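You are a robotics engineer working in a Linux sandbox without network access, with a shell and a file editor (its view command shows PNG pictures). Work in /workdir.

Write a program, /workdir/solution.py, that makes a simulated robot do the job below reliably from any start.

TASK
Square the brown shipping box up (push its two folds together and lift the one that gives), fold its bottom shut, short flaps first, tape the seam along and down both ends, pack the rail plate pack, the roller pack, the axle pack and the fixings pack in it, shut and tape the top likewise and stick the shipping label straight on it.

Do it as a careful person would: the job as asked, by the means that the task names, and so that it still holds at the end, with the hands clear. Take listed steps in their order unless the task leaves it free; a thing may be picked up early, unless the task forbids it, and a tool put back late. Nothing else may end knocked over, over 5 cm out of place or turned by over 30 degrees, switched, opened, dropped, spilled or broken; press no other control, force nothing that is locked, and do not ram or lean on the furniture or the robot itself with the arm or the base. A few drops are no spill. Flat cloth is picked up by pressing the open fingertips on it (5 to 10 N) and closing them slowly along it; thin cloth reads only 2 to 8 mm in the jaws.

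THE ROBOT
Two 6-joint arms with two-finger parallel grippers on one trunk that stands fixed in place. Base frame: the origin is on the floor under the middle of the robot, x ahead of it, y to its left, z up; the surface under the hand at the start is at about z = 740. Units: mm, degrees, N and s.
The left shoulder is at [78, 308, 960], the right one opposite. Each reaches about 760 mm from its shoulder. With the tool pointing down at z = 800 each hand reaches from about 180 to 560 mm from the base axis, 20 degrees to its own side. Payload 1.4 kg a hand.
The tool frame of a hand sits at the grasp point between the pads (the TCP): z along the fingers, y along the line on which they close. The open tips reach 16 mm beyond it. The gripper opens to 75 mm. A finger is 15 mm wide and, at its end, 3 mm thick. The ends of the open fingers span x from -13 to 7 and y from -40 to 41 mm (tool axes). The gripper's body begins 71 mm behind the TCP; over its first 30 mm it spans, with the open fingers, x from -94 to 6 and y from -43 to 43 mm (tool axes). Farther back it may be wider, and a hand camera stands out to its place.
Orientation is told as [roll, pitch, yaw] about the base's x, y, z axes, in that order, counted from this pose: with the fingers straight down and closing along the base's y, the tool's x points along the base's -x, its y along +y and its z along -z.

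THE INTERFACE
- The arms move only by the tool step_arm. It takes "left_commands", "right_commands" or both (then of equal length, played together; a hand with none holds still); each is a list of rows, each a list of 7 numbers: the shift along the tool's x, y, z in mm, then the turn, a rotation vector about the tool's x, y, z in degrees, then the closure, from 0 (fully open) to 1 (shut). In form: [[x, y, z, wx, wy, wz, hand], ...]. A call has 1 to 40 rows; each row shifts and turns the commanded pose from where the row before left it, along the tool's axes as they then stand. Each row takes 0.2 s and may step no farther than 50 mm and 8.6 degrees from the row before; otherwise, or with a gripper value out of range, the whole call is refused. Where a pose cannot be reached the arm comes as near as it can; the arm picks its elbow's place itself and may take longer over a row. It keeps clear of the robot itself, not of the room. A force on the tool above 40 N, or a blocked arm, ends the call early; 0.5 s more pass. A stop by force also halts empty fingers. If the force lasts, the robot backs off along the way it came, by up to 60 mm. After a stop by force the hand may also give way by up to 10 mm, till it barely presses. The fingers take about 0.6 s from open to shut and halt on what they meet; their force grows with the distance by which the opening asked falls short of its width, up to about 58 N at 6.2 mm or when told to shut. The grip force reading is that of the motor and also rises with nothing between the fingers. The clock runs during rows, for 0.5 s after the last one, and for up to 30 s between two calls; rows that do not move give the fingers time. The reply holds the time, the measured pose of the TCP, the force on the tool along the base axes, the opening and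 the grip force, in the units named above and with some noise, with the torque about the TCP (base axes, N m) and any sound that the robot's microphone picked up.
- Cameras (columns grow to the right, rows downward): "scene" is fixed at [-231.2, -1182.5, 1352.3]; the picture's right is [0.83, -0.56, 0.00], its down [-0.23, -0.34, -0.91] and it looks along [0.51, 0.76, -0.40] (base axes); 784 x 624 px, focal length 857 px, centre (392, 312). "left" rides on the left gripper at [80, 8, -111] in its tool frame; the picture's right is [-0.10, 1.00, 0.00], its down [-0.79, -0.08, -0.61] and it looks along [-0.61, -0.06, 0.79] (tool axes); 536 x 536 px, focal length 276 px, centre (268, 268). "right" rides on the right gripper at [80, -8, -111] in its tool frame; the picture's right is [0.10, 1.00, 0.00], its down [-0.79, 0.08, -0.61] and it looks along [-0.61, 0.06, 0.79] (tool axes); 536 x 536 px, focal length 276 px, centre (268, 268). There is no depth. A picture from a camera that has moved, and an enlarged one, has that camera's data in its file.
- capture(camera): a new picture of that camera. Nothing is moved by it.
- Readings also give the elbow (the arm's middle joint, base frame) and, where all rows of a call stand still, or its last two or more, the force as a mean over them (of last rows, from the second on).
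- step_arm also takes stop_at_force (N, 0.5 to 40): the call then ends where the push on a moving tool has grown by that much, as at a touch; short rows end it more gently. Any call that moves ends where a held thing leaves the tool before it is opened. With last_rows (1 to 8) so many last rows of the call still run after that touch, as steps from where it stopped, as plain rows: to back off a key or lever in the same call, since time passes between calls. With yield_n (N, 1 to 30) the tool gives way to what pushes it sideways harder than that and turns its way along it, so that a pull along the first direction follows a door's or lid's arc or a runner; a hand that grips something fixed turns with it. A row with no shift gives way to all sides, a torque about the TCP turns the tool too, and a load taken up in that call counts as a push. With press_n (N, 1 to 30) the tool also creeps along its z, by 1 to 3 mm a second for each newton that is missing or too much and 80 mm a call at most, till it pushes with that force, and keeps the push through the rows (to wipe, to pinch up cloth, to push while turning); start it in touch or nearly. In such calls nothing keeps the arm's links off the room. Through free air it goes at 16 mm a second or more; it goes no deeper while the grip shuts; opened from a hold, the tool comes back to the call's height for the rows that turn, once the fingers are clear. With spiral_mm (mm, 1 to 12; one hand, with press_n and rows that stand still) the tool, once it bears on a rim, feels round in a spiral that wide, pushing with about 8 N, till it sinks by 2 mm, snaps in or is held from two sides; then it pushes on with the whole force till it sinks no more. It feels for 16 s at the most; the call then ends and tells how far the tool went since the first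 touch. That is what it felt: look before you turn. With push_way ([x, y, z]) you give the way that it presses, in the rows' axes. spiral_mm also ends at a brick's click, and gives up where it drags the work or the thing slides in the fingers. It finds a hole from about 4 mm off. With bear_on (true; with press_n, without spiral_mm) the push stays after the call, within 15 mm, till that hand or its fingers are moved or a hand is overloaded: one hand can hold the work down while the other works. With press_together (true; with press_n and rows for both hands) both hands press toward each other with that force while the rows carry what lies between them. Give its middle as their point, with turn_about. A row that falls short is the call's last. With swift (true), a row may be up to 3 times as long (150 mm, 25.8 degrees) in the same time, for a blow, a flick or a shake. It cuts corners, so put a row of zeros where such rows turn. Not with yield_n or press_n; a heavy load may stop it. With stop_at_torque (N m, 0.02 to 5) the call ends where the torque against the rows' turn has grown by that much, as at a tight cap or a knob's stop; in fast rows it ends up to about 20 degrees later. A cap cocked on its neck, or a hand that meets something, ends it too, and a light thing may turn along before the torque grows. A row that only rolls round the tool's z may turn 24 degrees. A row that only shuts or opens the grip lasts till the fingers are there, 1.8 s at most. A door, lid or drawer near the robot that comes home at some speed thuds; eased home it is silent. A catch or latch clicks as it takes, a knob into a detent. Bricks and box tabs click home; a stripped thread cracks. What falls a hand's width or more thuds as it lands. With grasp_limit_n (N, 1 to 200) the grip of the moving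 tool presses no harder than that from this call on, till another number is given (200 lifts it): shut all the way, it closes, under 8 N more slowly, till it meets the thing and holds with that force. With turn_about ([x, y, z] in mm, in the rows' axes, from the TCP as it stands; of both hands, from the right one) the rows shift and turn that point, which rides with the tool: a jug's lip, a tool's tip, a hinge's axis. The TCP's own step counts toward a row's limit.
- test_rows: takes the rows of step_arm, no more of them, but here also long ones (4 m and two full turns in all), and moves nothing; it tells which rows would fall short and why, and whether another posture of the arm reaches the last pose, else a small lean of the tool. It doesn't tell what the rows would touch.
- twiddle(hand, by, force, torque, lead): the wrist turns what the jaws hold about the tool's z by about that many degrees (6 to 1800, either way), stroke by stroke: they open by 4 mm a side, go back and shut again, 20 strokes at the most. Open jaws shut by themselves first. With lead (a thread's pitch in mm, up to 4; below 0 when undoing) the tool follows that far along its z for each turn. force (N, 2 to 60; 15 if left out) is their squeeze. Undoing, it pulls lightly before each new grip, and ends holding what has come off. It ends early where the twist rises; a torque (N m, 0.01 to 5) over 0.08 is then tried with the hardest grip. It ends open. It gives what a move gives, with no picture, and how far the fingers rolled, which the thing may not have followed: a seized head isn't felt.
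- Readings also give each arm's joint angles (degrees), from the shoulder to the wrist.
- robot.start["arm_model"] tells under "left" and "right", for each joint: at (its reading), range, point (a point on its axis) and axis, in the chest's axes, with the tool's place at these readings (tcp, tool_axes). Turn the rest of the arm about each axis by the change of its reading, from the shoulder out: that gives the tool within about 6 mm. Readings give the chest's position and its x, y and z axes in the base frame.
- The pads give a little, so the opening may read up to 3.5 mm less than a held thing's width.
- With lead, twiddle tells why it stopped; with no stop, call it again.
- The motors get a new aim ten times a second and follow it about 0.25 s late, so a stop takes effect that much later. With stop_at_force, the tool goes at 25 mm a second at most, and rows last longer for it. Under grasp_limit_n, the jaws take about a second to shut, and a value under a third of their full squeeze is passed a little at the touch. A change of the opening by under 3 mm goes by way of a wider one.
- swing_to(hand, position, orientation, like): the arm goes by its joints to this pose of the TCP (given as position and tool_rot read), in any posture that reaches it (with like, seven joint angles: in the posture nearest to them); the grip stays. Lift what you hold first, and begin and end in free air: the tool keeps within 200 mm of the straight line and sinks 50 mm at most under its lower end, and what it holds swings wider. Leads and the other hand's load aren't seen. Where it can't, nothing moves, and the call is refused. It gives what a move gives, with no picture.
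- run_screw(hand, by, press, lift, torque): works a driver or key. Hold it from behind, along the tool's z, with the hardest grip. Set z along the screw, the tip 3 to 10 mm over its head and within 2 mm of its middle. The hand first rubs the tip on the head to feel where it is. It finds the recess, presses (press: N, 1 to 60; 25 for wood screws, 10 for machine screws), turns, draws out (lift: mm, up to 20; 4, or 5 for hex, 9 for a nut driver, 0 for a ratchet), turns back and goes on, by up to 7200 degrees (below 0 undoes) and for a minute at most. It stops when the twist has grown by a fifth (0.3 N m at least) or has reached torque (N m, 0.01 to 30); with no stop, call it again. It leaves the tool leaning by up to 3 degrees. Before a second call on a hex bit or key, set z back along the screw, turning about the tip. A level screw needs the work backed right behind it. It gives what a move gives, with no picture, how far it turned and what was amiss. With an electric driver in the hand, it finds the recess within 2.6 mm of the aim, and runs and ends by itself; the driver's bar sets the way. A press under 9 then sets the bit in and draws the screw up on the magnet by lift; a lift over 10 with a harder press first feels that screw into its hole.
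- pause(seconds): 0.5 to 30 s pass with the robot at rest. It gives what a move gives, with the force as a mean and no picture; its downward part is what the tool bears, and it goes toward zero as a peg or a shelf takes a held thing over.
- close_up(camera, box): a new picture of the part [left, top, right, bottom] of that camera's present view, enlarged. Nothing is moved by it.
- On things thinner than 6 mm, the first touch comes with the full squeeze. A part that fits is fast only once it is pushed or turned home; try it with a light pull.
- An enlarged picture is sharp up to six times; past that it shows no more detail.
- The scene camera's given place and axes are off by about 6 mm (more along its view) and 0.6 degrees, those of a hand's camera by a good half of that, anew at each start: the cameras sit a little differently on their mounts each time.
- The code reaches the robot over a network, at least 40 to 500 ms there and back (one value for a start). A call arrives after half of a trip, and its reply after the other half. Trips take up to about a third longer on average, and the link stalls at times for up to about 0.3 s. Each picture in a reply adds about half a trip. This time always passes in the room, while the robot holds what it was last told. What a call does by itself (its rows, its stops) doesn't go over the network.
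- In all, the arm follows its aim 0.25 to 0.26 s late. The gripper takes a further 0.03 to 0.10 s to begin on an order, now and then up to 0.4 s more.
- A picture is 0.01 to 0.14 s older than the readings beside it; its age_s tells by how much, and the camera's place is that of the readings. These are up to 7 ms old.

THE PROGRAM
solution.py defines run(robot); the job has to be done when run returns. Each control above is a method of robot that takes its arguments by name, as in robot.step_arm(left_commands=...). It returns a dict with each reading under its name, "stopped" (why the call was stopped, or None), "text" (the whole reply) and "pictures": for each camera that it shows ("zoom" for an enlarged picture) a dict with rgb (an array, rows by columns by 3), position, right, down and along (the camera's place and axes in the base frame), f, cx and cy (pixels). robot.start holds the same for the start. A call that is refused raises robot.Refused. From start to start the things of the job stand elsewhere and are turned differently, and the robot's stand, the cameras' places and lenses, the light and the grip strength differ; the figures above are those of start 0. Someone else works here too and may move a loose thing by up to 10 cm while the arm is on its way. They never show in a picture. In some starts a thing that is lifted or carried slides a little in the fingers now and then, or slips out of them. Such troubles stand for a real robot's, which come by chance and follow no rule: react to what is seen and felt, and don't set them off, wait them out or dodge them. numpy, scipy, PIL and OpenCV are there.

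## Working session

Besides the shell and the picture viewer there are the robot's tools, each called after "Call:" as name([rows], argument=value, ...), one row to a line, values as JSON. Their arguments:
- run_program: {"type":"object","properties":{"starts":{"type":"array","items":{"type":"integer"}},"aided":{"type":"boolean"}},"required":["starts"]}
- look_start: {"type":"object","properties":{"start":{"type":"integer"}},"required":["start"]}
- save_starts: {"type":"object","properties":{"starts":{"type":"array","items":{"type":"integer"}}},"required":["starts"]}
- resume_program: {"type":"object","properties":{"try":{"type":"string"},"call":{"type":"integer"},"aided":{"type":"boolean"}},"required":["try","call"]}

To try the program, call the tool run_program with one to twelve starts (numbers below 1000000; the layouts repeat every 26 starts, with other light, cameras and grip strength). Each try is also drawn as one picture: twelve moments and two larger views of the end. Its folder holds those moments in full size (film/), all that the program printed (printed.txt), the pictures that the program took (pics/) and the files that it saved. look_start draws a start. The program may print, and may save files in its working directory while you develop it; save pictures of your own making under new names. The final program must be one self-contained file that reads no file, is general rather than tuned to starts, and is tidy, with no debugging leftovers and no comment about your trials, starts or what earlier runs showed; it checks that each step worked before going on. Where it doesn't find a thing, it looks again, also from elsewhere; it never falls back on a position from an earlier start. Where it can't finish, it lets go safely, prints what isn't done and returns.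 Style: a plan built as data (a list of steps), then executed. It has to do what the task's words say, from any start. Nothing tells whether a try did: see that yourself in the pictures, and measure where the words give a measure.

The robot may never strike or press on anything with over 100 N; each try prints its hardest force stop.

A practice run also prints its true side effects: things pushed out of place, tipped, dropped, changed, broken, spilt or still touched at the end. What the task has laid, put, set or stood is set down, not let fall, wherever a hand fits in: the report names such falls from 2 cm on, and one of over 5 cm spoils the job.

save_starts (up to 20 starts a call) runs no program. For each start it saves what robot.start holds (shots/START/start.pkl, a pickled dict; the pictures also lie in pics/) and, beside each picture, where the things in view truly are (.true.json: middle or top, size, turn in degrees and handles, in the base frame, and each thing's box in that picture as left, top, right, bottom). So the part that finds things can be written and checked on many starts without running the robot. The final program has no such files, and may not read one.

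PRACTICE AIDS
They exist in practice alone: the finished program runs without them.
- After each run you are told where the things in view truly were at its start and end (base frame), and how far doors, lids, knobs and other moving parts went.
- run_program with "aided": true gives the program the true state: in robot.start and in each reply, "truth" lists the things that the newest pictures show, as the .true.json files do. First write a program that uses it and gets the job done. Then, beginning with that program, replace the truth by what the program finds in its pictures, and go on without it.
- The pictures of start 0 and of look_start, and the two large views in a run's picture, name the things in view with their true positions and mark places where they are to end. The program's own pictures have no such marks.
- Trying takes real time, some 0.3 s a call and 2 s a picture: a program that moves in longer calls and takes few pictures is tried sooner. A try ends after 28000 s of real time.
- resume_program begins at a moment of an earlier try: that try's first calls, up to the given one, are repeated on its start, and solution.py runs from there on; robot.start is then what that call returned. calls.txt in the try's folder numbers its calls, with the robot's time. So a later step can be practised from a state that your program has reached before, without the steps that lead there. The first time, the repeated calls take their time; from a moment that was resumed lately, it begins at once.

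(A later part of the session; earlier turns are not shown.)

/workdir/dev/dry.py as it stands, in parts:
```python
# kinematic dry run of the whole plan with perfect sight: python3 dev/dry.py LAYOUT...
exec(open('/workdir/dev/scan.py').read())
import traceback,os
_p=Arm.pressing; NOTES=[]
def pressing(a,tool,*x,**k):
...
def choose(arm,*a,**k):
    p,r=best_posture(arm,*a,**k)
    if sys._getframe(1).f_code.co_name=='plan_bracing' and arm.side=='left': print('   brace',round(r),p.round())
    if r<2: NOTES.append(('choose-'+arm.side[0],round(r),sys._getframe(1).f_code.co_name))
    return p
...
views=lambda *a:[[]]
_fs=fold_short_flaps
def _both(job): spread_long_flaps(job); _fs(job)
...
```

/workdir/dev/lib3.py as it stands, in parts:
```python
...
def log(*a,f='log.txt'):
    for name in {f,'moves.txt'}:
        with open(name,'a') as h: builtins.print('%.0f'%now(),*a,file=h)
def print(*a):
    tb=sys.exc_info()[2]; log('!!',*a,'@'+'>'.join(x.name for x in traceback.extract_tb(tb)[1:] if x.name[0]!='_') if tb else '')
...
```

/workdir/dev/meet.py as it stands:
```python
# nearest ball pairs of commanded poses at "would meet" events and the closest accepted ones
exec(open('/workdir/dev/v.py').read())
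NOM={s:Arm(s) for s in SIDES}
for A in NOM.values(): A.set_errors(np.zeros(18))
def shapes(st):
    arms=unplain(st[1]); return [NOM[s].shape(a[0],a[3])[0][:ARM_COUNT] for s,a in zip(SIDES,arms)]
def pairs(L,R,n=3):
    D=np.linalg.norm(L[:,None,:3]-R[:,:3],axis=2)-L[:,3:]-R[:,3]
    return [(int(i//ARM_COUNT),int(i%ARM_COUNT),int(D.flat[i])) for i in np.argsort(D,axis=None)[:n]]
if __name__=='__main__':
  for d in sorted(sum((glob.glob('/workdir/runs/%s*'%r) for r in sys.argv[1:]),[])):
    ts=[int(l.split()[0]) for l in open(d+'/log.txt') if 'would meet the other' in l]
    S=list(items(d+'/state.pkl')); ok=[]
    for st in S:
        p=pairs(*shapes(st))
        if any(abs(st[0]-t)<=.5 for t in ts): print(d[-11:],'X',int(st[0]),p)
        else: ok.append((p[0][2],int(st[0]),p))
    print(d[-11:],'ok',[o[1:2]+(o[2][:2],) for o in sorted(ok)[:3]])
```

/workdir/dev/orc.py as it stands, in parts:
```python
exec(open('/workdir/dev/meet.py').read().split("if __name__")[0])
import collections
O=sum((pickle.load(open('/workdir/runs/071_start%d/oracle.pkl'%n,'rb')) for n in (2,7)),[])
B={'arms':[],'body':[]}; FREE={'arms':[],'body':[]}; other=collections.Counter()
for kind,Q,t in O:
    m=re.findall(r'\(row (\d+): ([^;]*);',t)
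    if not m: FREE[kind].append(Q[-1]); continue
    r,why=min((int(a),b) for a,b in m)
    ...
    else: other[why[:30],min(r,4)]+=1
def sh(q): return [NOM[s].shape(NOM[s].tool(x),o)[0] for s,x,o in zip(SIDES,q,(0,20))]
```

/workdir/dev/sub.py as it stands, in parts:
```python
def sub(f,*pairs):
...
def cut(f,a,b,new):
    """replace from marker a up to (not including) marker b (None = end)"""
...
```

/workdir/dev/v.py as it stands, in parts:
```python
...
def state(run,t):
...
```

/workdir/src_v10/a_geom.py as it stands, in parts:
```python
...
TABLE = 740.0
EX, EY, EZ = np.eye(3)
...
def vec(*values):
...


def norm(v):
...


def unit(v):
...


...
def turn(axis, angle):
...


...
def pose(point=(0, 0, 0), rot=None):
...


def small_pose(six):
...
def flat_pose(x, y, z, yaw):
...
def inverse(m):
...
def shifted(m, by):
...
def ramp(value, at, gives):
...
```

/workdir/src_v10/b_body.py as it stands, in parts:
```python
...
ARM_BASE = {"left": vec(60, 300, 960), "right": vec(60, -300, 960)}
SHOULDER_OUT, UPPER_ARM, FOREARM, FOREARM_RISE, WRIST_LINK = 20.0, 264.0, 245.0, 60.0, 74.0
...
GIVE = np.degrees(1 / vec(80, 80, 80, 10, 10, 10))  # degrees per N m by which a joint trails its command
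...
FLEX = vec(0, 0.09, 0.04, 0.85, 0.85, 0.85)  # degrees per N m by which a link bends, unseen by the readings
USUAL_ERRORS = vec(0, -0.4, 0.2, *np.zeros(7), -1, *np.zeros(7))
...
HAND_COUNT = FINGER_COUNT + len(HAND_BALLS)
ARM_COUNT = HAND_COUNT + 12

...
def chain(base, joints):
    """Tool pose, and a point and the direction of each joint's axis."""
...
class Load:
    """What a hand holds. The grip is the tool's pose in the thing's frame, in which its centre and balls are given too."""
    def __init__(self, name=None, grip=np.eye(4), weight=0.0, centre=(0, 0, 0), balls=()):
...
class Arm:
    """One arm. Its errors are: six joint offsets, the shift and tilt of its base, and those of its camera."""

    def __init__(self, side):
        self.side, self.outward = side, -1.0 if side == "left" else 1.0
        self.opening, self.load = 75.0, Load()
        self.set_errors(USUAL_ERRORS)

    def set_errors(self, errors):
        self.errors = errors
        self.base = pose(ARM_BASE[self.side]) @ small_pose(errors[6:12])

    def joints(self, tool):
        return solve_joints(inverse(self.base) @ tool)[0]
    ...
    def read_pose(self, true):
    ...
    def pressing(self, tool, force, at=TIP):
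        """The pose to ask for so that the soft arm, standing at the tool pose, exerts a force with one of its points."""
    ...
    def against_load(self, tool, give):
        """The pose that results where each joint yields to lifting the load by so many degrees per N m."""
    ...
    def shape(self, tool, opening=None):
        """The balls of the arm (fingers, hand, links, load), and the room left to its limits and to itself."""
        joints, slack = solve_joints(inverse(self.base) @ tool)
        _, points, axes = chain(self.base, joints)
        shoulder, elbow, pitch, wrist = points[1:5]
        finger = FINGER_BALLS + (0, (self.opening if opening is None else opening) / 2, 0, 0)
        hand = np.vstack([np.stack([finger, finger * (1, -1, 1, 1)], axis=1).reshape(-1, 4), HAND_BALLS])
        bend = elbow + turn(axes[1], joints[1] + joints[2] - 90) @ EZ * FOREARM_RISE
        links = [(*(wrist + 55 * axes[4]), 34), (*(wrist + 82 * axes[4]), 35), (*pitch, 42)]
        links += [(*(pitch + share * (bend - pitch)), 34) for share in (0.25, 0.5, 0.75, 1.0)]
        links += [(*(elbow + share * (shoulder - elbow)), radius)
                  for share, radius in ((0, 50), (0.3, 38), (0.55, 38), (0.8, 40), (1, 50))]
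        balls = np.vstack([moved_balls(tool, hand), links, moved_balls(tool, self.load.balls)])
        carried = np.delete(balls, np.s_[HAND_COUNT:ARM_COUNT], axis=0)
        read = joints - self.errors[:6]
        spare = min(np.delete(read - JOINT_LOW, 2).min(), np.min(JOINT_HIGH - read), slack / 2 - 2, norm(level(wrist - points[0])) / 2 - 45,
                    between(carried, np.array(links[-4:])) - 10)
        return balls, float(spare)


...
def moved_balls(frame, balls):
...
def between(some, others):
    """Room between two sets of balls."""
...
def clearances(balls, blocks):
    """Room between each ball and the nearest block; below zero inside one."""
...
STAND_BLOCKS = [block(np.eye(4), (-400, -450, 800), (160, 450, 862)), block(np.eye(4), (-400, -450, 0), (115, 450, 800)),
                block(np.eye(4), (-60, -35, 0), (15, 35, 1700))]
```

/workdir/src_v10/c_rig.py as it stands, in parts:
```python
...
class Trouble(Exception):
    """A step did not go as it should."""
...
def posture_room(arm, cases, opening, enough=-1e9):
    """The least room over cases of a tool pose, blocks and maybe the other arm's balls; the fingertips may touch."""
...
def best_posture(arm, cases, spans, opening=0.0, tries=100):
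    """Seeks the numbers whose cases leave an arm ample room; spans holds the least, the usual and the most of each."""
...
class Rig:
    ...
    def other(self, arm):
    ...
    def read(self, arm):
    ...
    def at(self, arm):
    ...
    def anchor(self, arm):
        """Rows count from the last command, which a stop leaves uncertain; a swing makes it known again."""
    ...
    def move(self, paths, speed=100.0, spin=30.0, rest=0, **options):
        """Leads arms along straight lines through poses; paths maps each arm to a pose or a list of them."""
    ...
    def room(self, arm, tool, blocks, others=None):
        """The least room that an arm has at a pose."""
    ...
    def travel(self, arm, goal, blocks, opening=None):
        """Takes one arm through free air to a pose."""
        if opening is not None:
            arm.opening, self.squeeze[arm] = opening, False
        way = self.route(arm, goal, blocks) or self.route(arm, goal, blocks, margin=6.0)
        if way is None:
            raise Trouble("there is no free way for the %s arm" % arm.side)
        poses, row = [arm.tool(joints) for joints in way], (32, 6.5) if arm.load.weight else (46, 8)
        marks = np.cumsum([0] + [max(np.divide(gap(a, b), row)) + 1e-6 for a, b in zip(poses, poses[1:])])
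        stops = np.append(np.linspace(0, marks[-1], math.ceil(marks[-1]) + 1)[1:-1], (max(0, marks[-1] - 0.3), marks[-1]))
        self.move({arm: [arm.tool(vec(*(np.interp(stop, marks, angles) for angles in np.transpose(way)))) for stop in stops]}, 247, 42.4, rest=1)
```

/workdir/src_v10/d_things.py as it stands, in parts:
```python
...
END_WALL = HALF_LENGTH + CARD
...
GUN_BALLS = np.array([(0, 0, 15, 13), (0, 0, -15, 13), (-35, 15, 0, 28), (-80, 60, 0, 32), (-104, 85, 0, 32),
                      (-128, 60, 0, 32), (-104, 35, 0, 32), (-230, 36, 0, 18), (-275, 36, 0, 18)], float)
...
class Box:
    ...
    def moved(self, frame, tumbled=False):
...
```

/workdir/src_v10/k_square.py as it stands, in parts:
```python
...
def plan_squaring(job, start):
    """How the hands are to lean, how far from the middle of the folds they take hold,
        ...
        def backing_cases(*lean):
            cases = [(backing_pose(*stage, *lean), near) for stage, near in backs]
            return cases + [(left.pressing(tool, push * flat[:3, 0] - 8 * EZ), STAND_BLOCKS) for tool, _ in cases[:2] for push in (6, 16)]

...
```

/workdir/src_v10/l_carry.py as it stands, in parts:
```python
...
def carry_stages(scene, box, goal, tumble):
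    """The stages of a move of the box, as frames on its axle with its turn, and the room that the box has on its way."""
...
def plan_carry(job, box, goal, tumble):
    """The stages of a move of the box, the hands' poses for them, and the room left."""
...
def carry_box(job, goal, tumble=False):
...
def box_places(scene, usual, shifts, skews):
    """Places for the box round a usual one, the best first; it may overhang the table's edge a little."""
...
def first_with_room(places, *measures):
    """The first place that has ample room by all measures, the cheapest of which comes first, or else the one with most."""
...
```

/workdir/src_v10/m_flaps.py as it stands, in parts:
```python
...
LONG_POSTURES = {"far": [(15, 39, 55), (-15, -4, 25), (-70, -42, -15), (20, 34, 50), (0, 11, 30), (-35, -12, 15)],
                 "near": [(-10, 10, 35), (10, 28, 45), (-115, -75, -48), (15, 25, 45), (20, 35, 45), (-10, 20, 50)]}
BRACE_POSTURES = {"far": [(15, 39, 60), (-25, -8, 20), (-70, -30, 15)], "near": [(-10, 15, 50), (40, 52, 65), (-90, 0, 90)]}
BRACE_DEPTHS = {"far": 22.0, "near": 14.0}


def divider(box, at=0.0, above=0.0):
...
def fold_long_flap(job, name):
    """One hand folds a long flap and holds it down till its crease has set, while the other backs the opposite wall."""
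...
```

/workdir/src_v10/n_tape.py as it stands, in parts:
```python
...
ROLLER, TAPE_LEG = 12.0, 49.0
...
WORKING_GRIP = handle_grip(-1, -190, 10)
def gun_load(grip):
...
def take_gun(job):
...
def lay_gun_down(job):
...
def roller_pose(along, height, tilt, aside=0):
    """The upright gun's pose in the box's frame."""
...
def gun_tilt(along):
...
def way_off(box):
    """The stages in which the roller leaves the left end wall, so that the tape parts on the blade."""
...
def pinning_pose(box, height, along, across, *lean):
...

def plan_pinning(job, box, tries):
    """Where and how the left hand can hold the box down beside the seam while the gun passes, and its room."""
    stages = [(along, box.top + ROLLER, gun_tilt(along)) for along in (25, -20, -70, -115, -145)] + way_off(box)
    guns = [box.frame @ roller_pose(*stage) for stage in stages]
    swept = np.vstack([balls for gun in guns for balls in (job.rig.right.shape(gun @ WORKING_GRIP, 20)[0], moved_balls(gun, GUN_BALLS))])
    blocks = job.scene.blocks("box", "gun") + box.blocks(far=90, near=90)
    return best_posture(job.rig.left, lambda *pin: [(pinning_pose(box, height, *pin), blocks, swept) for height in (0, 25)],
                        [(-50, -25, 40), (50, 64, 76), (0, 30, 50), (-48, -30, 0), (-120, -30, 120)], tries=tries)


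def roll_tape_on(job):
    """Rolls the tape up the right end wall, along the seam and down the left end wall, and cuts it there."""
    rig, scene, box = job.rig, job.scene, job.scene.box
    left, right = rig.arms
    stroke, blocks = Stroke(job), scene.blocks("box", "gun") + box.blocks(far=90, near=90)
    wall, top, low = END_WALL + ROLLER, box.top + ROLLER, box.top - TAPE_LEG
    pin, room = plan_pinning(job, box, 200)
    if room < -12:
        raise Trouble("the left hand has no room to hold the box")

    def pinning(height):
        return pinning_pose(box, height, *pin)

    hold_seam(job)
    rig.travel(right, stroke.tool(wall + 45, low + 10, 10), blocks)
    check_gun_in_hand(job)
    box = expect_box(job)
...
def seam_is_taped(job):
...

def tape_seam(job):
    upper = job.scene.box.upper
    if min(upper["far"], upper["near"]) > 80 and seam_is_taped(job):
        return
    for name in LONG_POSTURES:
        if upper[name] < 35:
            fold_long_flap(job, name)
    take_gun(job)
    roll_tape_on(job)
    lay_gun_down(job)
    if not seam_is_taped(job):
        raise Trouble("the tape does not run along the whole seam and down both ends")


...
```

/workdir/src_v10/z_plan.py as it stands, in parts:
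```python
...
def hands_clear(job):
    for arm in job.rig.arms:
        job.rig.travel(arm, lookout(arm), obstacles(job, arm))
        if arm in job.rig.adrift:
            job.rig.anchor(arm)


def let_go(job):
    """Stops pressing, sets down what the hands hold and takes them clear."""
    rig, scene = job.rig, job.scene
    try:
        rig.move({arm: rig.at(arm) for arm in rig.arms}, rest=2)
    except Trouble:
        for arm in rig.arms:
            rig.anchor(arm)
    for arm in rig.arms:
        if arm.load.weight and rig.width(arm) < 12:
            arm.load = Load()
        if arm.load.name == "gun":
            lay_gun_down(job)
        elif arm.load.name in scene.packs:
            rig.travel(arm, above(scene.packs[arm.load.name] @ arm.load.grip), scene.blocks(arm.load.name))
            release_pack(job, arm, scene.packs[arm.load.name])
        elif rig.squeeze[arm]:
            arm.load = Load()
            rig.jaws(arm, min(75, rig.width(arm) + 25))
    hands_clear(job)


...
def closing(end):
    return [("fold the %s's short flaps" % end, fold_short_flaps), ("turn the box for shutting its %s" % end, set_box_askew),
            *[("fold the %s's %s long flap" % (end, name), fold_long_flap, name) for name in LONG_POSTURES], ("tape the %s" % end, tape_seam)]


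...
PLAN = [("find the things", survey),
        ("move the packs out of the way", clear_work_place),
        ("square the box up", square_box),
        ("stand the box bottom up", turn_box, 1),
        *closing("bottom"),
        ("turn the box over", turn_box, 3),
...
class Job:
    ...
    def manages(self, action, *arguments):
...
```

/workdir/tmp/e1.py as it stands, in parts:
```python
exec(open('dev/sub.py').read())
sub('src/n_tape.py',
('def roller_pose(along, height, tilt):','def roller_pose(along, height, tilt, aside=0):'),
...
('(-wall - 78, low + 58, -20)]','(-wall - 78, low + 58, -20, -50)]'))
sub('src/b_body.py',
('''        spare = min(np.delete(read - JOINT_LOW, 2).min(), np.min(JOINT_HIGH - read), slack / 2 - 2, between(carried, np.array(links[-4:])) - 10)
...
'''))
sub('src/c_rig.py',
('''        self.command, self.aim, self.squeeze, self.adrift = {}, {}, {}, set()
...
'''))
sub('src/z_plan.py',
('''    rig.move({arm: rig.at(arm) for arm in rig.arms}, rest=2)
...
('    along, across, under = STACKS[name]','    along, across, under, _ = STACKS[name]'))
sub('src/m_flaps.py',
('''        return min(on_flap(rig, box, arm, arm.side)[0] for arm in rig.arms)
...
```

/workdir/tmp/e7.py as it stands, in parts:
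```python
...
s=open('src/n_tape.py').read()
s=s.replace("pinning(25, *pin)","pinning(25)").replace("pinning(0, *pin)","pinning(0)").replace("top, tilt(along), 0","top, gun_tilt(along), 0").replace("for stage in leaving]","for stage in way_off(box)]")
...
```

```bash
cd /workdir && cat > tmp/t5.py <<'E'
exec(open('/workdir/dev/orc.py').read())
from scipy.optimize import differential_evolution
def frame(q):
    _,P,A=chain(NOM['left'].base,q[0]); z=turn(A[1],q[0][1]+q[0][2]-90)@EZ
    return pose(P[2],np.column_stack([np.cross(A[1],z),A[1],z]))
RB=np.array([moved_balls(inverse(frame(q)),sh(q)[1]) for q in B['arms']]); RF=np.array([moved_balls(inverse(frame(q)),sh(q)[1]) for q in FREE['arms']])
base=np.array([pairs(*sh(q))[0][2] for q in B['arms']])
def dist(R,x):
    a,b=x[:3],x[3:6]; t=np.clip((R[...,:3]-a)@(b-a)/((b-a)@(b-a)),0,1)
    return (np.linalg.norm(R[...,:3]-a-t[...,None]*(b-a),axis=2)-R[...,3]-x[6]-t*(x[7]-x[6])).min(1)
def cost(x): return np.sum(np.log1p((np.minimum(dist(RB,x),base)-7)**2/50))+np.sum(np.log1p(np.minimum(dist(RF,x)-3,0)**2/50))
r=differential_evolution(cost,[(-80,100),(-60,60),(-80,80),(50,300),(-60,60),(-60,100),(10,90),(10,90)],seed=1,maxiter=200,tol=1e-4)
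print(r.x.round(),r.fun,np.sort(np.minimum(dist(RB,r.x),base)).round()); print(np.sort(dist(RF,r.x))[:10].round())
E
python3 tmp/t5.py
```

```text
[ 27. -31.  54.  50.  14.  90.  45.  10.] 47.66534532430827 [-16. -12.  -9.  -7.  -7.  -6.  -6.  -5.  -3.  -2.  -2.  -1.  -1.  -1.  -1.  -1.  -1.  -0.  -0.   0.   0.   0.   0.   1.   1.   1.   1.   1.   1.   1.   2.   2.   3.
   3.   3.   3.   3.   4.   4.   4.   4.   4.   5.   5.   5.   5.   5.   5.   5.   5.   6.   6.   6.   6.   6.   6.   6.   6.   6.   7.   7.   7.   7.   7.   7.   7.
   7.   7.   7.   7.   7.   7.   7.   7.   7.   7.   7.   7.   8.   8.   8.   8.   8.   8.   8.   8.   8.   8.   8.   8.   8.   8.   9.   9.   9.   9.   9.   9.   9.
   9.   9.  10.  10.  10.  10.  10.  10.  10.  10.  10.  10.  10.  11.  11.  11.  11.  11.  11.  11.  12.  12.  12.  12.  12.  13.  13.  14.  14.  17.  17.  34.]
[-0.  3.  6.  7.  7.  8.  8.  9. 10. 12.]
```

```bash
cd /workdir && cat >> tmp/t5.py <<'E'
for n in (1,2):
  def dist(R,x): return np.min([(np.linalg.norm(R[...,:3]-b[:3],axis=2)-R[...,3]-b[3]).min(1) for b in x.reshape(-1,4)],axis=0)
  for seed in (1,2):
    r=differential_evolution(cost,[(-80,150),(-80,60),(-80,100),(10,90)]*n,seed=seed,maxiter=300,tol=1e-4)
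    print(r.x.round(),r.fun,np.sort(np.minimum(dist(RB,r.x),base)).round()[-8:],np.sort(dist(RB,r.x))[:40].round(),np.sort(dist(RF,r.x))[:5].round())
E
python3 tmp/t5.py | tail -n +6
```

```text
[ 26. -37.  52.  41.] 49.16803045745539 [12. 13. 13. 14. 15. 16. 17. 34.] [-2. -2. -1. -0. -0.  0.  2.  2.  3.  3.  3.  4.  4.  4.  5.  5.  5.  5.  5.  6.  6.  7.  7.  8.  8.  8.  8.  8.  8.  8.  8.  8.  8.  8.  9.  9.  9. 10. 10. 10.] [-3. -1.  5.  6.  9.]
[ 26. -37.  52.  41.] 49.1680304577605 [12. 13. 13. 14. 15. 16. 17. 34.] [-2. -2. -1. -0. -0.  0.  2.  2.  3.  3.  3.  4.  4.  4.  5.  5.  5.  5.  5.  6.  6.  7.  7.  8.  8.  8.  8.  8.  8.  8.  8.  8.  8.  8.  9.  9.  9. 10. 10. 10.] [-3. -1.  5.  6.  9.]
[ 26. -37.  52.  41. 142.  18. -15.  17.] 46.25652818092238 [12. 12. 13. 13. 14. 15. 16. 17.] [-2. -2. -1. -0. -0. -0.  0.  2.  2.  3.  3.  3.  4.  4.  4.  5.  5.  5.  5.  5.  6.  6.  7.  7.  7.  7.  8.  8.  8.  8.  8.  8.  8.  8.  8.  8.  8.  9.  9.  9.] [-3. -1.  5.  6.  9.]
[ 26. -37.  52.  41. 114.  57.  -8.  60.] 46.17956693819017 [12. 12. 13. 13. 14. 15. 16. 17.] [-2. -2. -1. -0. -0.  0.  2.  2.  3.  3.  3.  3.  4.  4.  4.  5.  5.  5.  5.  5.  6.  6.  7.  7.  7.  7.  7.  8.  8.  8.  8.  8.  8.  8.  8.  8.  8.  8.  9.  9.] [-3. -1.  5.  6.  9.]
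```

```bash
cd /workdir; cat > tmp/e2.py <<'E'
exec(open('dev/sub.py').read())
sub('src/b_body.py',
('ARM_COUNT = HAND_COUNT + 12','ARM_COUNT = HAND_COUNT + 13'),
('''        bend = elbow + turn(axes[1], joints[1] + joints[2] - 90) @ EZ * FOREARM_RISE
        links = [(*(wrist + 55 * axes[4]), 34), (*(wrist + 82 * axes[4]), 35), (*pitch, 42)]
''','''        bend = elbow + turn(axes[1], joints[1] + joints[2] - 90) @ EZ * FOREARM_RISE
        elbow_motor = bend + 26 * unit(pitch - bend) + 8 * unit(elbow - bend) - 37 * axes[1]
        links = [(*(wrist + 55 * axes[4]), 34), (*(wrist + 82 * axes[4]), 35), (*pitch, 42), (*elbow_motor, 41)]
'''))
E
python3 tmp/e2.py; python3 dev/meet.py 069 070 | cut -c1-120 | awk '/ X /{print} / ok /{print $1,$2,$3,$4,$5,$6}' | cut -c1-62 | paste - - ; for d in runs/070* runs/069*; do python3 - $d <<'E'
import sys,re
L=open(sys.argv[1]+'/log.txt').read().splitlines(); out=[]; last=None
for l in L:
    m=re.search(r' box \d T\d (\S+)',l)
    if m: last=m[1]
    if '== fold_long_flap' in l or '== tape_seam' in l: out.append(last)
print(sys.argv[1][-8:],*out[:7])
E
done
```

```text
69_start101 ok [(673, [(31, 17, 13),	69_start116 X 988 [(31, 16, -2), (31, 23, 10), (31, 17, 17)]
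69_start116 ok [(990, [(31, 16, 12),	069_start76 X 470 [(31, 16, 7), (31, 23, 14), (31, 14, 19)]
069_start76 X 471 [(31, 16, 7), (31, 23, 15), (31, 14, 24)]	069_start76 X 472 [(31, 16, 7), (31, 23, 17), (31, 17, 29)]
069_start76 ok [(473, [(31, 16, 12),	069_start77 ok [(493, [(31, 17, 11),
069_start78 X 548 [(31, 16, 8), (31, 23, 15), (31, 14, 30)]	069_start78 ok [(1103, [(31, 16, 13),
069_start79 X 492 [(31, 16, 1), (31, 23, 10), (31, 14, 20)]	069_start79 ok [(483, [(31, 17, 12),
069_start81 ok [(488, [(31, 17, 14),	069_start83 X 569 [(31, 16, 7), (31, 23, 15), (31, 14, 27)]
069_start83 ok [(1129, [(31, 16, 12),	069_start84 ok [(970, [(31, 16, 4),
069_start86 X 493 [(31, 16, 5), (31, 23, 15), (31, 17, 25)]	069_start86 ok [(485, [(31, 17, 16),
069_start97 ok [(1051, [(31, 10, 13),	069_start98 ok [(563, [(31, 17, 11),
70_start119 X 532 [(31, 16, 4), (31, 17, 10), (31, 23, 18)]	70_start119 X 851 [(31, 16, 7), (31, 17, 17), (31, 23, 19)]
70_start119 ok [(850, [(31, 16, 20),	070_start80 ok [(517, [(31, 17, 34),
070_start82 X 444 [(31, 17, 4), (31, 16, 8), (36, 16, 25)]	070_start82 X 445 [(31, 17, 0), (31, 16, 11), (36, 16, 18)]
070_start82 X 605 [(31, 17, 1), (31, 16, 7), (36, 16, 22)]	070_start82 X 760 [(31, 17, 0), (31, 16, 6), (36, 16, 21)]
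070_start82 X 918 [(31, 17, 2), (31, 16, 13), (36, 16, 18)]	070_start82 X 1083 [(31, 17, 2), (31, 16, 7), (36, 16, 23)]
070_start82 X 1242 [(31, 17, 0), (31, 16, 6), (36, 16, 22)]	070_start82 ok [(917, [(31, 17, 4),
070_start85 ok [(25, [(25, 39, 175),	070_start87 ok [(549, [(31, 17, 16),
070_start88 ok [(506, [(31, 17, 11),	070_start89 X 1164 [(31, 17, 5), (36, 16, 12), (31, 24, 14)]
070_start89 ok [(629, [(31, 17, 5),	070_start91 ok [(491, [(31, 17, 11),
070_start92 ok [(499, [(31, 17, 11),	070_start94 X 569 [(31, 17, 1), (31, 16, 9), (31, 24, 20)]
070_start94 X 745 [(31, 17, 2), (31, 16, 16), (36, 16, 21)]	070_start94 X 924 [(31, 17, 2), (31, 16, 16), (36, 16, 19)]
070_start94 X 1100 [(31, 17, 0), (31, 16, 15), (31, 24, 18)]	070_start94 ok [(923, [(31, 17, 5),
070_start95 X 523 [(31, 17, 1), (31, 16, 12), (31, 24, 19)]	070_start95 ok [(525, [(31, 16, 20),
070_start96 ok [(579, [(31, 17, 23),	
start119 463,-164,-55 463,-159,-58 488,-143,-60 488,-140,-58 485,-141,-59 486,-141,-59 486,-141,-59
_start80 385,-148,-54 378,-156,-54 402,-130,-55 383,-145,-58 382,-146,-59 383,-144,-59
_start82 371,-193,-60 370,-193,-61 396,-179,-62 393,-176,-62 393,-176,-62 394,-175,-62 394,-175,-62
_start85
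_start87 386,-147,-54 386,-153,-56 407,-135,-57 381,-146,-60 378,-148,-60 380,-149,-59
_start88 387,-148,-55 384,-152,-55 403,-136,-56 367,-137,-60 378,-143,-60 378,-150,-61 376,-146,-60
_start89 459,-147,-50 459,-144,-53 486,-124,-55 479,-123,-50 453,-145,-62 448,-142,-63 449,-143,-63
_start91 388,-148,-59 393,-156,-57 404,-136,-57 388,-146,-60 389,-154,-60 389,-152,-60
_start92 399,-148,-51 395,-153,-53 420,-127,-55 391,-147,-58 390,-147,-61 392,-147,-60
_start94 402,-148,-54 402,-148,-56 413,-140,-56 432,-123,-58 430,-122,-57 431,-122,-57 431,-122,-57
_start95 455,-157,-54 455,-157,-55 452,-161,-55 461,-151,-57 457,-150,-56 448,-141,-59 448,-143,-60
_start96 386,-146,-55 387,-152,-57 400,-139,-59 380,-148,-59 377,-150,-60 376,-149,-59
start101 387,-145,-55 386,-150,-56 407,-132,-58 383,-148,-59 381,-150,-60 383,-148,-60
start116 387,-145,-55 383,-151,-57 405,-134,-57 377,-147,-61 378,-149,-63 377,-148,-62 378,-148,-62
_start76 388,-146,-55 389,-148,-56 412,-128,-58 385,-147,-55 383,-147,-58 382,-147,-60 384,-148,-59
_start77 383,-147,-56 390,-147,-57 408,-132,-59 376,-147,-59 382,-144,-61 376,-150,-58
_start78 386,-146,-54 386,-148,-55 409,-130,-56 408,-129,-56 381,-148,-59 382,-149,-60 383,-148,-60
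_start79 388,-145,-55 384,-146,-56 411,-127,-57
_start81 386,-149,-55 382,-151,-56 404,-134,-57 378,-150,-59 376,-151,-61 377,-150,-59
_start83 387,-148,-54 381,-153,-55 406,-130,-56 405,-130,-55 381,-146,-58 379,-148,-60 381,-145,-60
_start84 404,-147,-54 403,-149,-56 428,-131,-57 397,-145,-57 399,-148,-60 400,-146,-59
_start86 387,-148,-54 379,-151,-57 407,-124,-56 410,-128,-56
_start97 407,-148,-51 403,-151,-52 430,-125,-53 405,-145,-58 403,-147,-59 405,-144,-60
_start98 399,-148,-54 397,-150,-55 407,-141,-55 411,-135,-55 393,-148,-58 392,-148,-60 392,-150,-58
```

```bash
cd /workdir && cat > tmp/e3.py <<'E'
exec(open('dev/sub.py').read())
sub('src/b_body.py',
('''    def __init__(self, side):
        self.side, self.outward = side, -1.0 if side == "left" else 1.0
        self.opening, self.load = 75.0, Load()
        self.set_errors(USUAL_ERRORS)
''','''    def __init__(self, side, errors=USUAL_ERRORS, load=None):
        self.side, self.outward = side, -1.0 if side == "left" else 1.0
        self.opening, self.load = 75.0, load or Load()
        self.set_errors(errors)
'''))
cut('src/n_tape.py','def plan_pinning','def roll_tape_on','''def swept_by_stroke(rig, box):
    """The balls of the right arm and the gun on their way, and those of the poses asked for, which the robot keeps the left arm's off."""
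    arm, flawless = Arm("right", rig.right.errors, gun_load(WORKING_GRIP)), Arm("right", 0 * USUAL_ERRORS)
    stages = [((along, box.top + ROLLER, gun_tilt(along)), down) for along, down in ((25, 7), (-20, 7), (-70, 7), (-100, 7), (-128, 7), (-150, 3))]
    true, asked = [], []
    for stage, down in stages + [(stage, 0) for stage in way_off(box)]:
        tool = box.frame @ roller_pose(*stage) @ WORKING_GRIP
        command = arm.read_pose(arm.against_load(arm.pressing(tool, -down * EZ, inverse(WORKING_GRIP)[:3, 3]), GIVE + FLEX))
        true.append(arm.shape(tool, 20)[0])
        asked.append(flawless.shape(command, 20)[0])
    return np.vstack(true), moved_balls(rig.left.base @ pose(-ARM_BASE["left"]), np.vstack(asked))


def plan_pinning(job, box, tries):
    """Where and how the left hand can hold the box down beside the seam while the gun passes, and its room."""
    left, (swept, asked) = job.rig.left, swept_by_stroke(job.rig, box)
    blocks = job.scene.blocks("box", "gun") + box.blocks(far=90, near=90)

    def cases(*pin):
        yield left.pressing(pinning_pose(box, 0, *pin), -14 * EZ), [], asked
        yield from ((pinning_pose(box, height, *pin), blocks, swept) for height in (0, 25))

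    return best_posture(left, cases, [(-50, -25, 40), (50, 64, 76), (0, 30, 50), (-48, -30, 0), (-120, -30, 120)], tries=tries)


''')
E
python3 tmp/e3.py; cat > tmp/t6.py <<'E'
exec(open('dev/v.py').read())
import time
job=state('070_start80',463); job.scene.packs={}; job.scene.feeder=shifted(job.scene.feeder,(300,300,0)); job.scene.board=shifted(job.scene.board,(300,0,0))
for yaw in map(int,sys.argv[1:]):
  for y in (-125,-150,-175,-200):
    out=[]
    for x in (365,400,450,480):
        box=job.scene.box.moved(flat_pose(x,y,TABLE,yaw)); p,r=plan_pinning(job,box,80)
        ends = [roller_pose(END_WALL + 60, box.top - TAPE_LEG, 10), *(roller_pose(*stage) for stage in way_off(box)[1:])]
        rr=posture_room(job.rig.right, [(box.frame @ end @ WORKING_GRIP, STAND_BLOCKS) for end in ends], 20)
        out.append('%3d/%3d r%4d'%(r,rr,p[4]))
    print(yaw,y,' | '.join(out),flush=True)
E
python3 tmp/t6.py -47 -52 > tmp/d1.txt & python3 tmp/t6.py -57 -63 > tmp/d2.txt; wait; cat tmp/d1.txt tmp/d2.txt
```

```text
-47 -125  28/-16 r -62 |  28/ 18 r -77 |  27/ 52 r  -2 |  14/ 36 r   8
-47 -150  28/ -9 r -72 |  28/ 25 r -74 |  27/ 52 r -58 |  19/ 29 r   6
-47 -175  28/ -8 r -76 |  28/ 28 r -77 |  27/ 45 r -69 |  20/ 20 r   0
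-47 -200  28/  3 r -64 |  28/ 35 r -75 |  27/ 35 r -75 |  20/ 10 r   4
-52 -125  28/-14 r  21 |  25/ 20 r   2 |   5/ 52 r   3 |  -7/ 52 r  36
-52 -150  28/-13 r -82 |  28/ 24 r   8 |   8/ 52 r   0 |  -2/ 52 r  27
-52 -175  28/  1 r -76 |  27/ 33 r  14 |  12/ 52 r   5 |  -1/ 43 r  25
-52 -200  28/  3 r -77 |  28/ 39 r   4 |  15/ 52 r  -8 |   3/ 34 r -20
-57 -125  12/ -6 r  21 |   2/ 28 r   7 |  -9/ 52 r  45 | -14/ 52 r  46
-57 -150  22/ -6 r   2 |   7/ 28 r  28 | -11/ 52 r  43 | -12/ 52 r  44
-57 -175  20/ -4 r  16 |  12/ 33 r   9 |  -7/ 52 r  34 | -11/ 53 r  35
-57 -200  28/  5 r   8 |  15/ 40 r   5 |  -1/ 52 r  24 |  -8/ 53 r  31
-63 -125  -6/ -2 r  17 | -11/ 24 r  49 | -27/ 52 r -76 | -32/ 52 r  54
-63 -150  -5/  7 r  37 |  -9/ 32 r  43 | -19/ 52 r  49 | -24/ 52 r  42
-63 -175   0/  7 r  12 | -11/ 42 r  44 | -31/ 52 r  62 | -21/ 53 r  44
-63 -200   2/ 10 r  13 |  -9/ 44 r  37 | -13/ 52 r  44 | -20/ 53 r  48
```

```bash
cd /workdir && cat > tmp/e4.py <<'E'
exec(open('dev/sub.py').read())
sub('src/n_tape.py',('    if room < -12:\n        raise Trouble("the left hand has no room to hold','    if room < -5:\n        raise Trouble("the left hand has no room to hold'))
cut('src/n_tape.py','def tape_seam',None,'''def taping_rooms(job, drift):
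    """Measures of the room for taping the box at a place or, if it is yet to drift away from the robot, behind it."""
    scene, box, moved = job.scene, job.scene.box, pose(drift * EY)
    ends = [moved @ roller_pose(*stage) for stage in ((END_WALL + 60, box.top - TAPE_LEG, 10), *way_off(box)[1:])]
    gun, blocks = np.vstack([moved_balls(end, GUN_BALLS) for end in ends]), scene.blocks("box", "table", "gun")
    return (lambda place: clearances(moved_balls(place, gun), blocks).min() - 5,
            lambda place: posture_room(job.rig.right, [(place @ end @ WORKING_GRIP, blocks) for end in ends], 20),
            lambda place: plan_pinning(job, box.moved(place @ moved), 50)[1] - 3)


def set_box_askew(job, drift):
    """Puts the box where, and turned so that, one hand can work along its seam while the other holds it."""
    scene, box = job.scene, job.scene.box
    places = box_places(scene, (380, -160, ramp(scene.front_edge, (295, 365), (-53, -47))), range(-45, 31, 15), (0, -4, -8, 4))
    carry_box(job, first_with_room(places, lambda place: carry_stages(scene, box, place, False)[1] - 6, *taping_rooms(job, drift),
                                   lambda place: plan_carry(job, box, place, False)[2]))


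def tape_seam(job):
    upper = job.scene.box.upper
    if min(upper["far"], upper["near"]) > 80 and seam_is_taped(job):
        return
    for name in LONG_POSTURES:
        if upper[name] < 35:
            fold_long_flap(job, name)
    if min(room(job.scene.box.frame) for room in taping_rooms(job, 0)) < 5:
        set_box_askew(job, 0)
    take_gun(job)
    roll_tape_on(job)
    lay_gun_down(job)
    if not seam_is_taped(job):
        raise Trouble("the tape does not run along the whole seam and down both ends")


''')
sub('src/z_plan.py',('set_box_askew),','set_box_askew, FOLDING_DRIFT),'))
sub('src/m_flaps.py',('''BRACE_DEPTHS = {"far": 22.0, "near": 14.0}
''','''BRACE_DEPTHS = {"far": 22.0, "near": 14.0}
FOLDING_DRIFT = 25.0  # how far the box gives way as its near flap is folded
'''))
sub('dev/dry.py',("_fs=fold_short_flaps","_fl=fold_long_flap\ndef _drift(job,name):\n    _fl(job,name)\n    if name=='near': job.scene.box.frame=job.scene.box.frame@pose(25*EY)\nPLAN=[(s[0],_drift,s[2]) if s[1] is _fl else s for s in PLAN]\n_pp=plan_pinning\ndef plan_pinning(job,box,tries):\n    r=_pp(job,box,tries)\n    if tries>100: print('   pin',round(r[1]),r[0].round())\n    return r\n_ss=swept_by_stroke\ndef swept_by_stroke(*a):\n    Arm.pressing,Arm.against_load=_p,_al\n    try: return _ss(*a)\n    finally: Arm.pressing=pressing; Arm.against_load=lambda a,t,g:t\n_fs=fold_short_flaps"),
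("_p=Arm.pressing; NOTES=[]","_p=Arm.pressing; _al=Arm.against_load; NOTES=[]"),
("    if sys._getframe(1).f_code.co_name=='plan_bracing' and arm.side=='left': print('   brace',round(r),p.round())\n",""),
("    if r<2: NOTES","    if r<6: NOTES"))
E
python3 tmp/e4.py; cat > tmp/t7.py <<'E'
exec(open('dev/v.py').read())
job=state('070_start85',186)
for p in plan_squaring(job,0): print(round(p[0]),p[1].round(),p[2].round(),p[3][1,3],p[4])
job=state('070_start85',203); L=job.rig.left; N=Arm('left',np.zeros(18))
for T,A in ((job.rig.aim[L],L),(job.rig.command[L],N)):
    b=A.shape(T,0)[0]; c=clearances(b,STAND_BLOCKS); print(c.argmin(),c.min().round(),b[c.argmin()].round(),A.joints(T).round())
print(L.errors.round(1))
E
python3 tmp/t7.py; grep -h 'left_position\|chest' runs/070_start85/printed.txt | head -2; dev/mv.sh 070_start82 447 470 170 | grep -v '==' | head -20
```

```text
1 [-2.  8.] [ 4. -1. -1.  1.] 0.0 45
3 [-2.  8.] [ 4. 35.  0.  0.] -16.0 45
6 [-7.  3.] [ 3. 24.  3. -0.] -32.0 45
25 20.0 [199. -71. 851.  19.] [-51.  45. 125. -36. -15. -85.]
25 1.0 [180. -72. 857.  19.] [-51.  44. 125. -40. -15. -83.]
[ 0.2  0.6 -0.   3.7 -0.2 -2.2 18.1 -2.8 -2.1 -0.2 -1.5  0.  -1.3 -1.8 -1.4  0.3  0.2  0.1]
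447 let_go L -53,73,195 F0,0,1 R -145,3,168 F0,0,-3 
447 !! why [q83,2,123,-22,-62,-35 spare26 ball40:7 vs 2,85,51 other42] [q-52,25,110,41,7,110 spare8 ball39:44 vs 280,450,31 other353]
447 !! Trouble: there is no free way for the right arm @let_go>lay_gun_down>travel
450 let_go L -53,73,195 F2,0,0 R -145,3,165 F-1,0,-4 
462 travel R 373,-18,92 F0,0,-3 
464 lay_gun_d R 374,-15,34 F0,-1,1 
466 lay_gun_d R 317,-200,11 F-2,-1,6 
467 jaws R 311,-202,2 F-3,-1,1 
467 !! Trouble: stopped in row 1 (right hand): the force on the tool passed its limit at 40 N (the readings are from after the stop); the commanded pose is now the measur
468 let_go L -53,73,195 F0,0,0 R 313,-201,2 F1,0,0 
```

```bash
cd /workdir && cat > tmp/e5.py <<'E'
exec(open('dev/sub.py').read())
sub('src/b_body.py',
('''        self.base = pose(ARM_BASE[self.side]) @ small_pose(errors[6:12])
''','''        self.base = pose(ARM_BASE[self.side]) @ small_pose(errors[6:12])
        self.stand = [(self.base @ shifted(frame, -ARM_BASE[self.side]), half) for frame, half in STAND_BLOCKS[:2]]
'''),
('''                    between(carried, np.array(links[-4:])) - 10)
''','''                    between(carried, np.array(links[-4:])) - 10, clearances(balls[:HAND_COUNT + 3], self.stand).min() / 2 - 4)
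'''))
sub('src/k_square.py',('- 8 * EZ), STAND_BLOCKS) for','- 8 * EZ), []) for'))
sub('src/c_rig.py',('''247, 42.4, rest=1)
''','''247, 42.4, rest=1)
        if arm in self.adrift:
            self.anchor(arm)
'''))
sub('src/z_plan.py',('''        if arm in job.rig.adrift:
            job.rig.anchor(arm)
''','''

def ease_off(job, by):
    """Stops pressing, and moves the hands a little away from the table, the robot and each other."""
    job.rig.move({arm: shifted(job.rig.at(arm), by * vec(1, -arm.outward, 1)) for arm in job.rig.arms}, rest=2)
'''),
('''    """Stops pressing, sets down what''','''    """Sets down what'''),
('''    try:
        rig.move({arm: rig.at(arm) for arm in rig.arms}, rest=2)
    except Trouble:
        for arm in rig.arms:
            rig.anchor(arm)
''','''    for by in (0, 8, 14, 20):
        if job.manages(ease_off, by):
            break
'''))
E
python3 tmp/e5.py; python3 tmp/t7.py | head -3; cat dev/why.py
```

```text
1 [-8.  2.] [ 4. -1. -1.  1.] 0.0 45
3 [-15.  -3.] [ 4. 35.  0.  0.] -16.0 45
0 [-20.  -5.] [ 3. 24.  3. -0.] -32.0 45
exec(open('/workdir/dev/scan.py').read())
def why(arm,cases,opening):
    out=[]
    for i,(tool,blocks,*others) in enumerate(cases):
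        balls,spare=arm.shape(tool,opening); room=clearances(balls,blocks); w=room.copy(); w[:4]=99; w[4:8]=4*w[4:8]+40; w[8:FINGER_COUNT]=2*w[8:FINGER_COUNT]+18; k=int(w[:ARM_COUNT].argmin())
        b=min(blocks,key=lambda b:clearances(balls[k:k+1],[b])[0]) if blocks else None
        o=[round(between(balls,x)-10) for x in others]
        if min(2*spare,w[k],*o)<12: out.append('  case%d spare %d q=%s ball%d %d vs %s %s'%(i,2*spare,arm.joints(tool).round(),k,w[k],b and (b[0][:3,3].round(),b[1].round()),o))
    print('\n'.join(out))
_bp=best_posture
def best_posture(arm,cases,spans,opening=0.0,tries=100):
    p,r=_bp(arm,cases,spans,opening,tries)
    if r<LIMIT[0]: print(arm.side,round(r),p.round()); why(arm,list(cases(*p)),opening)
    return p,r
LIMIT=[4]
```

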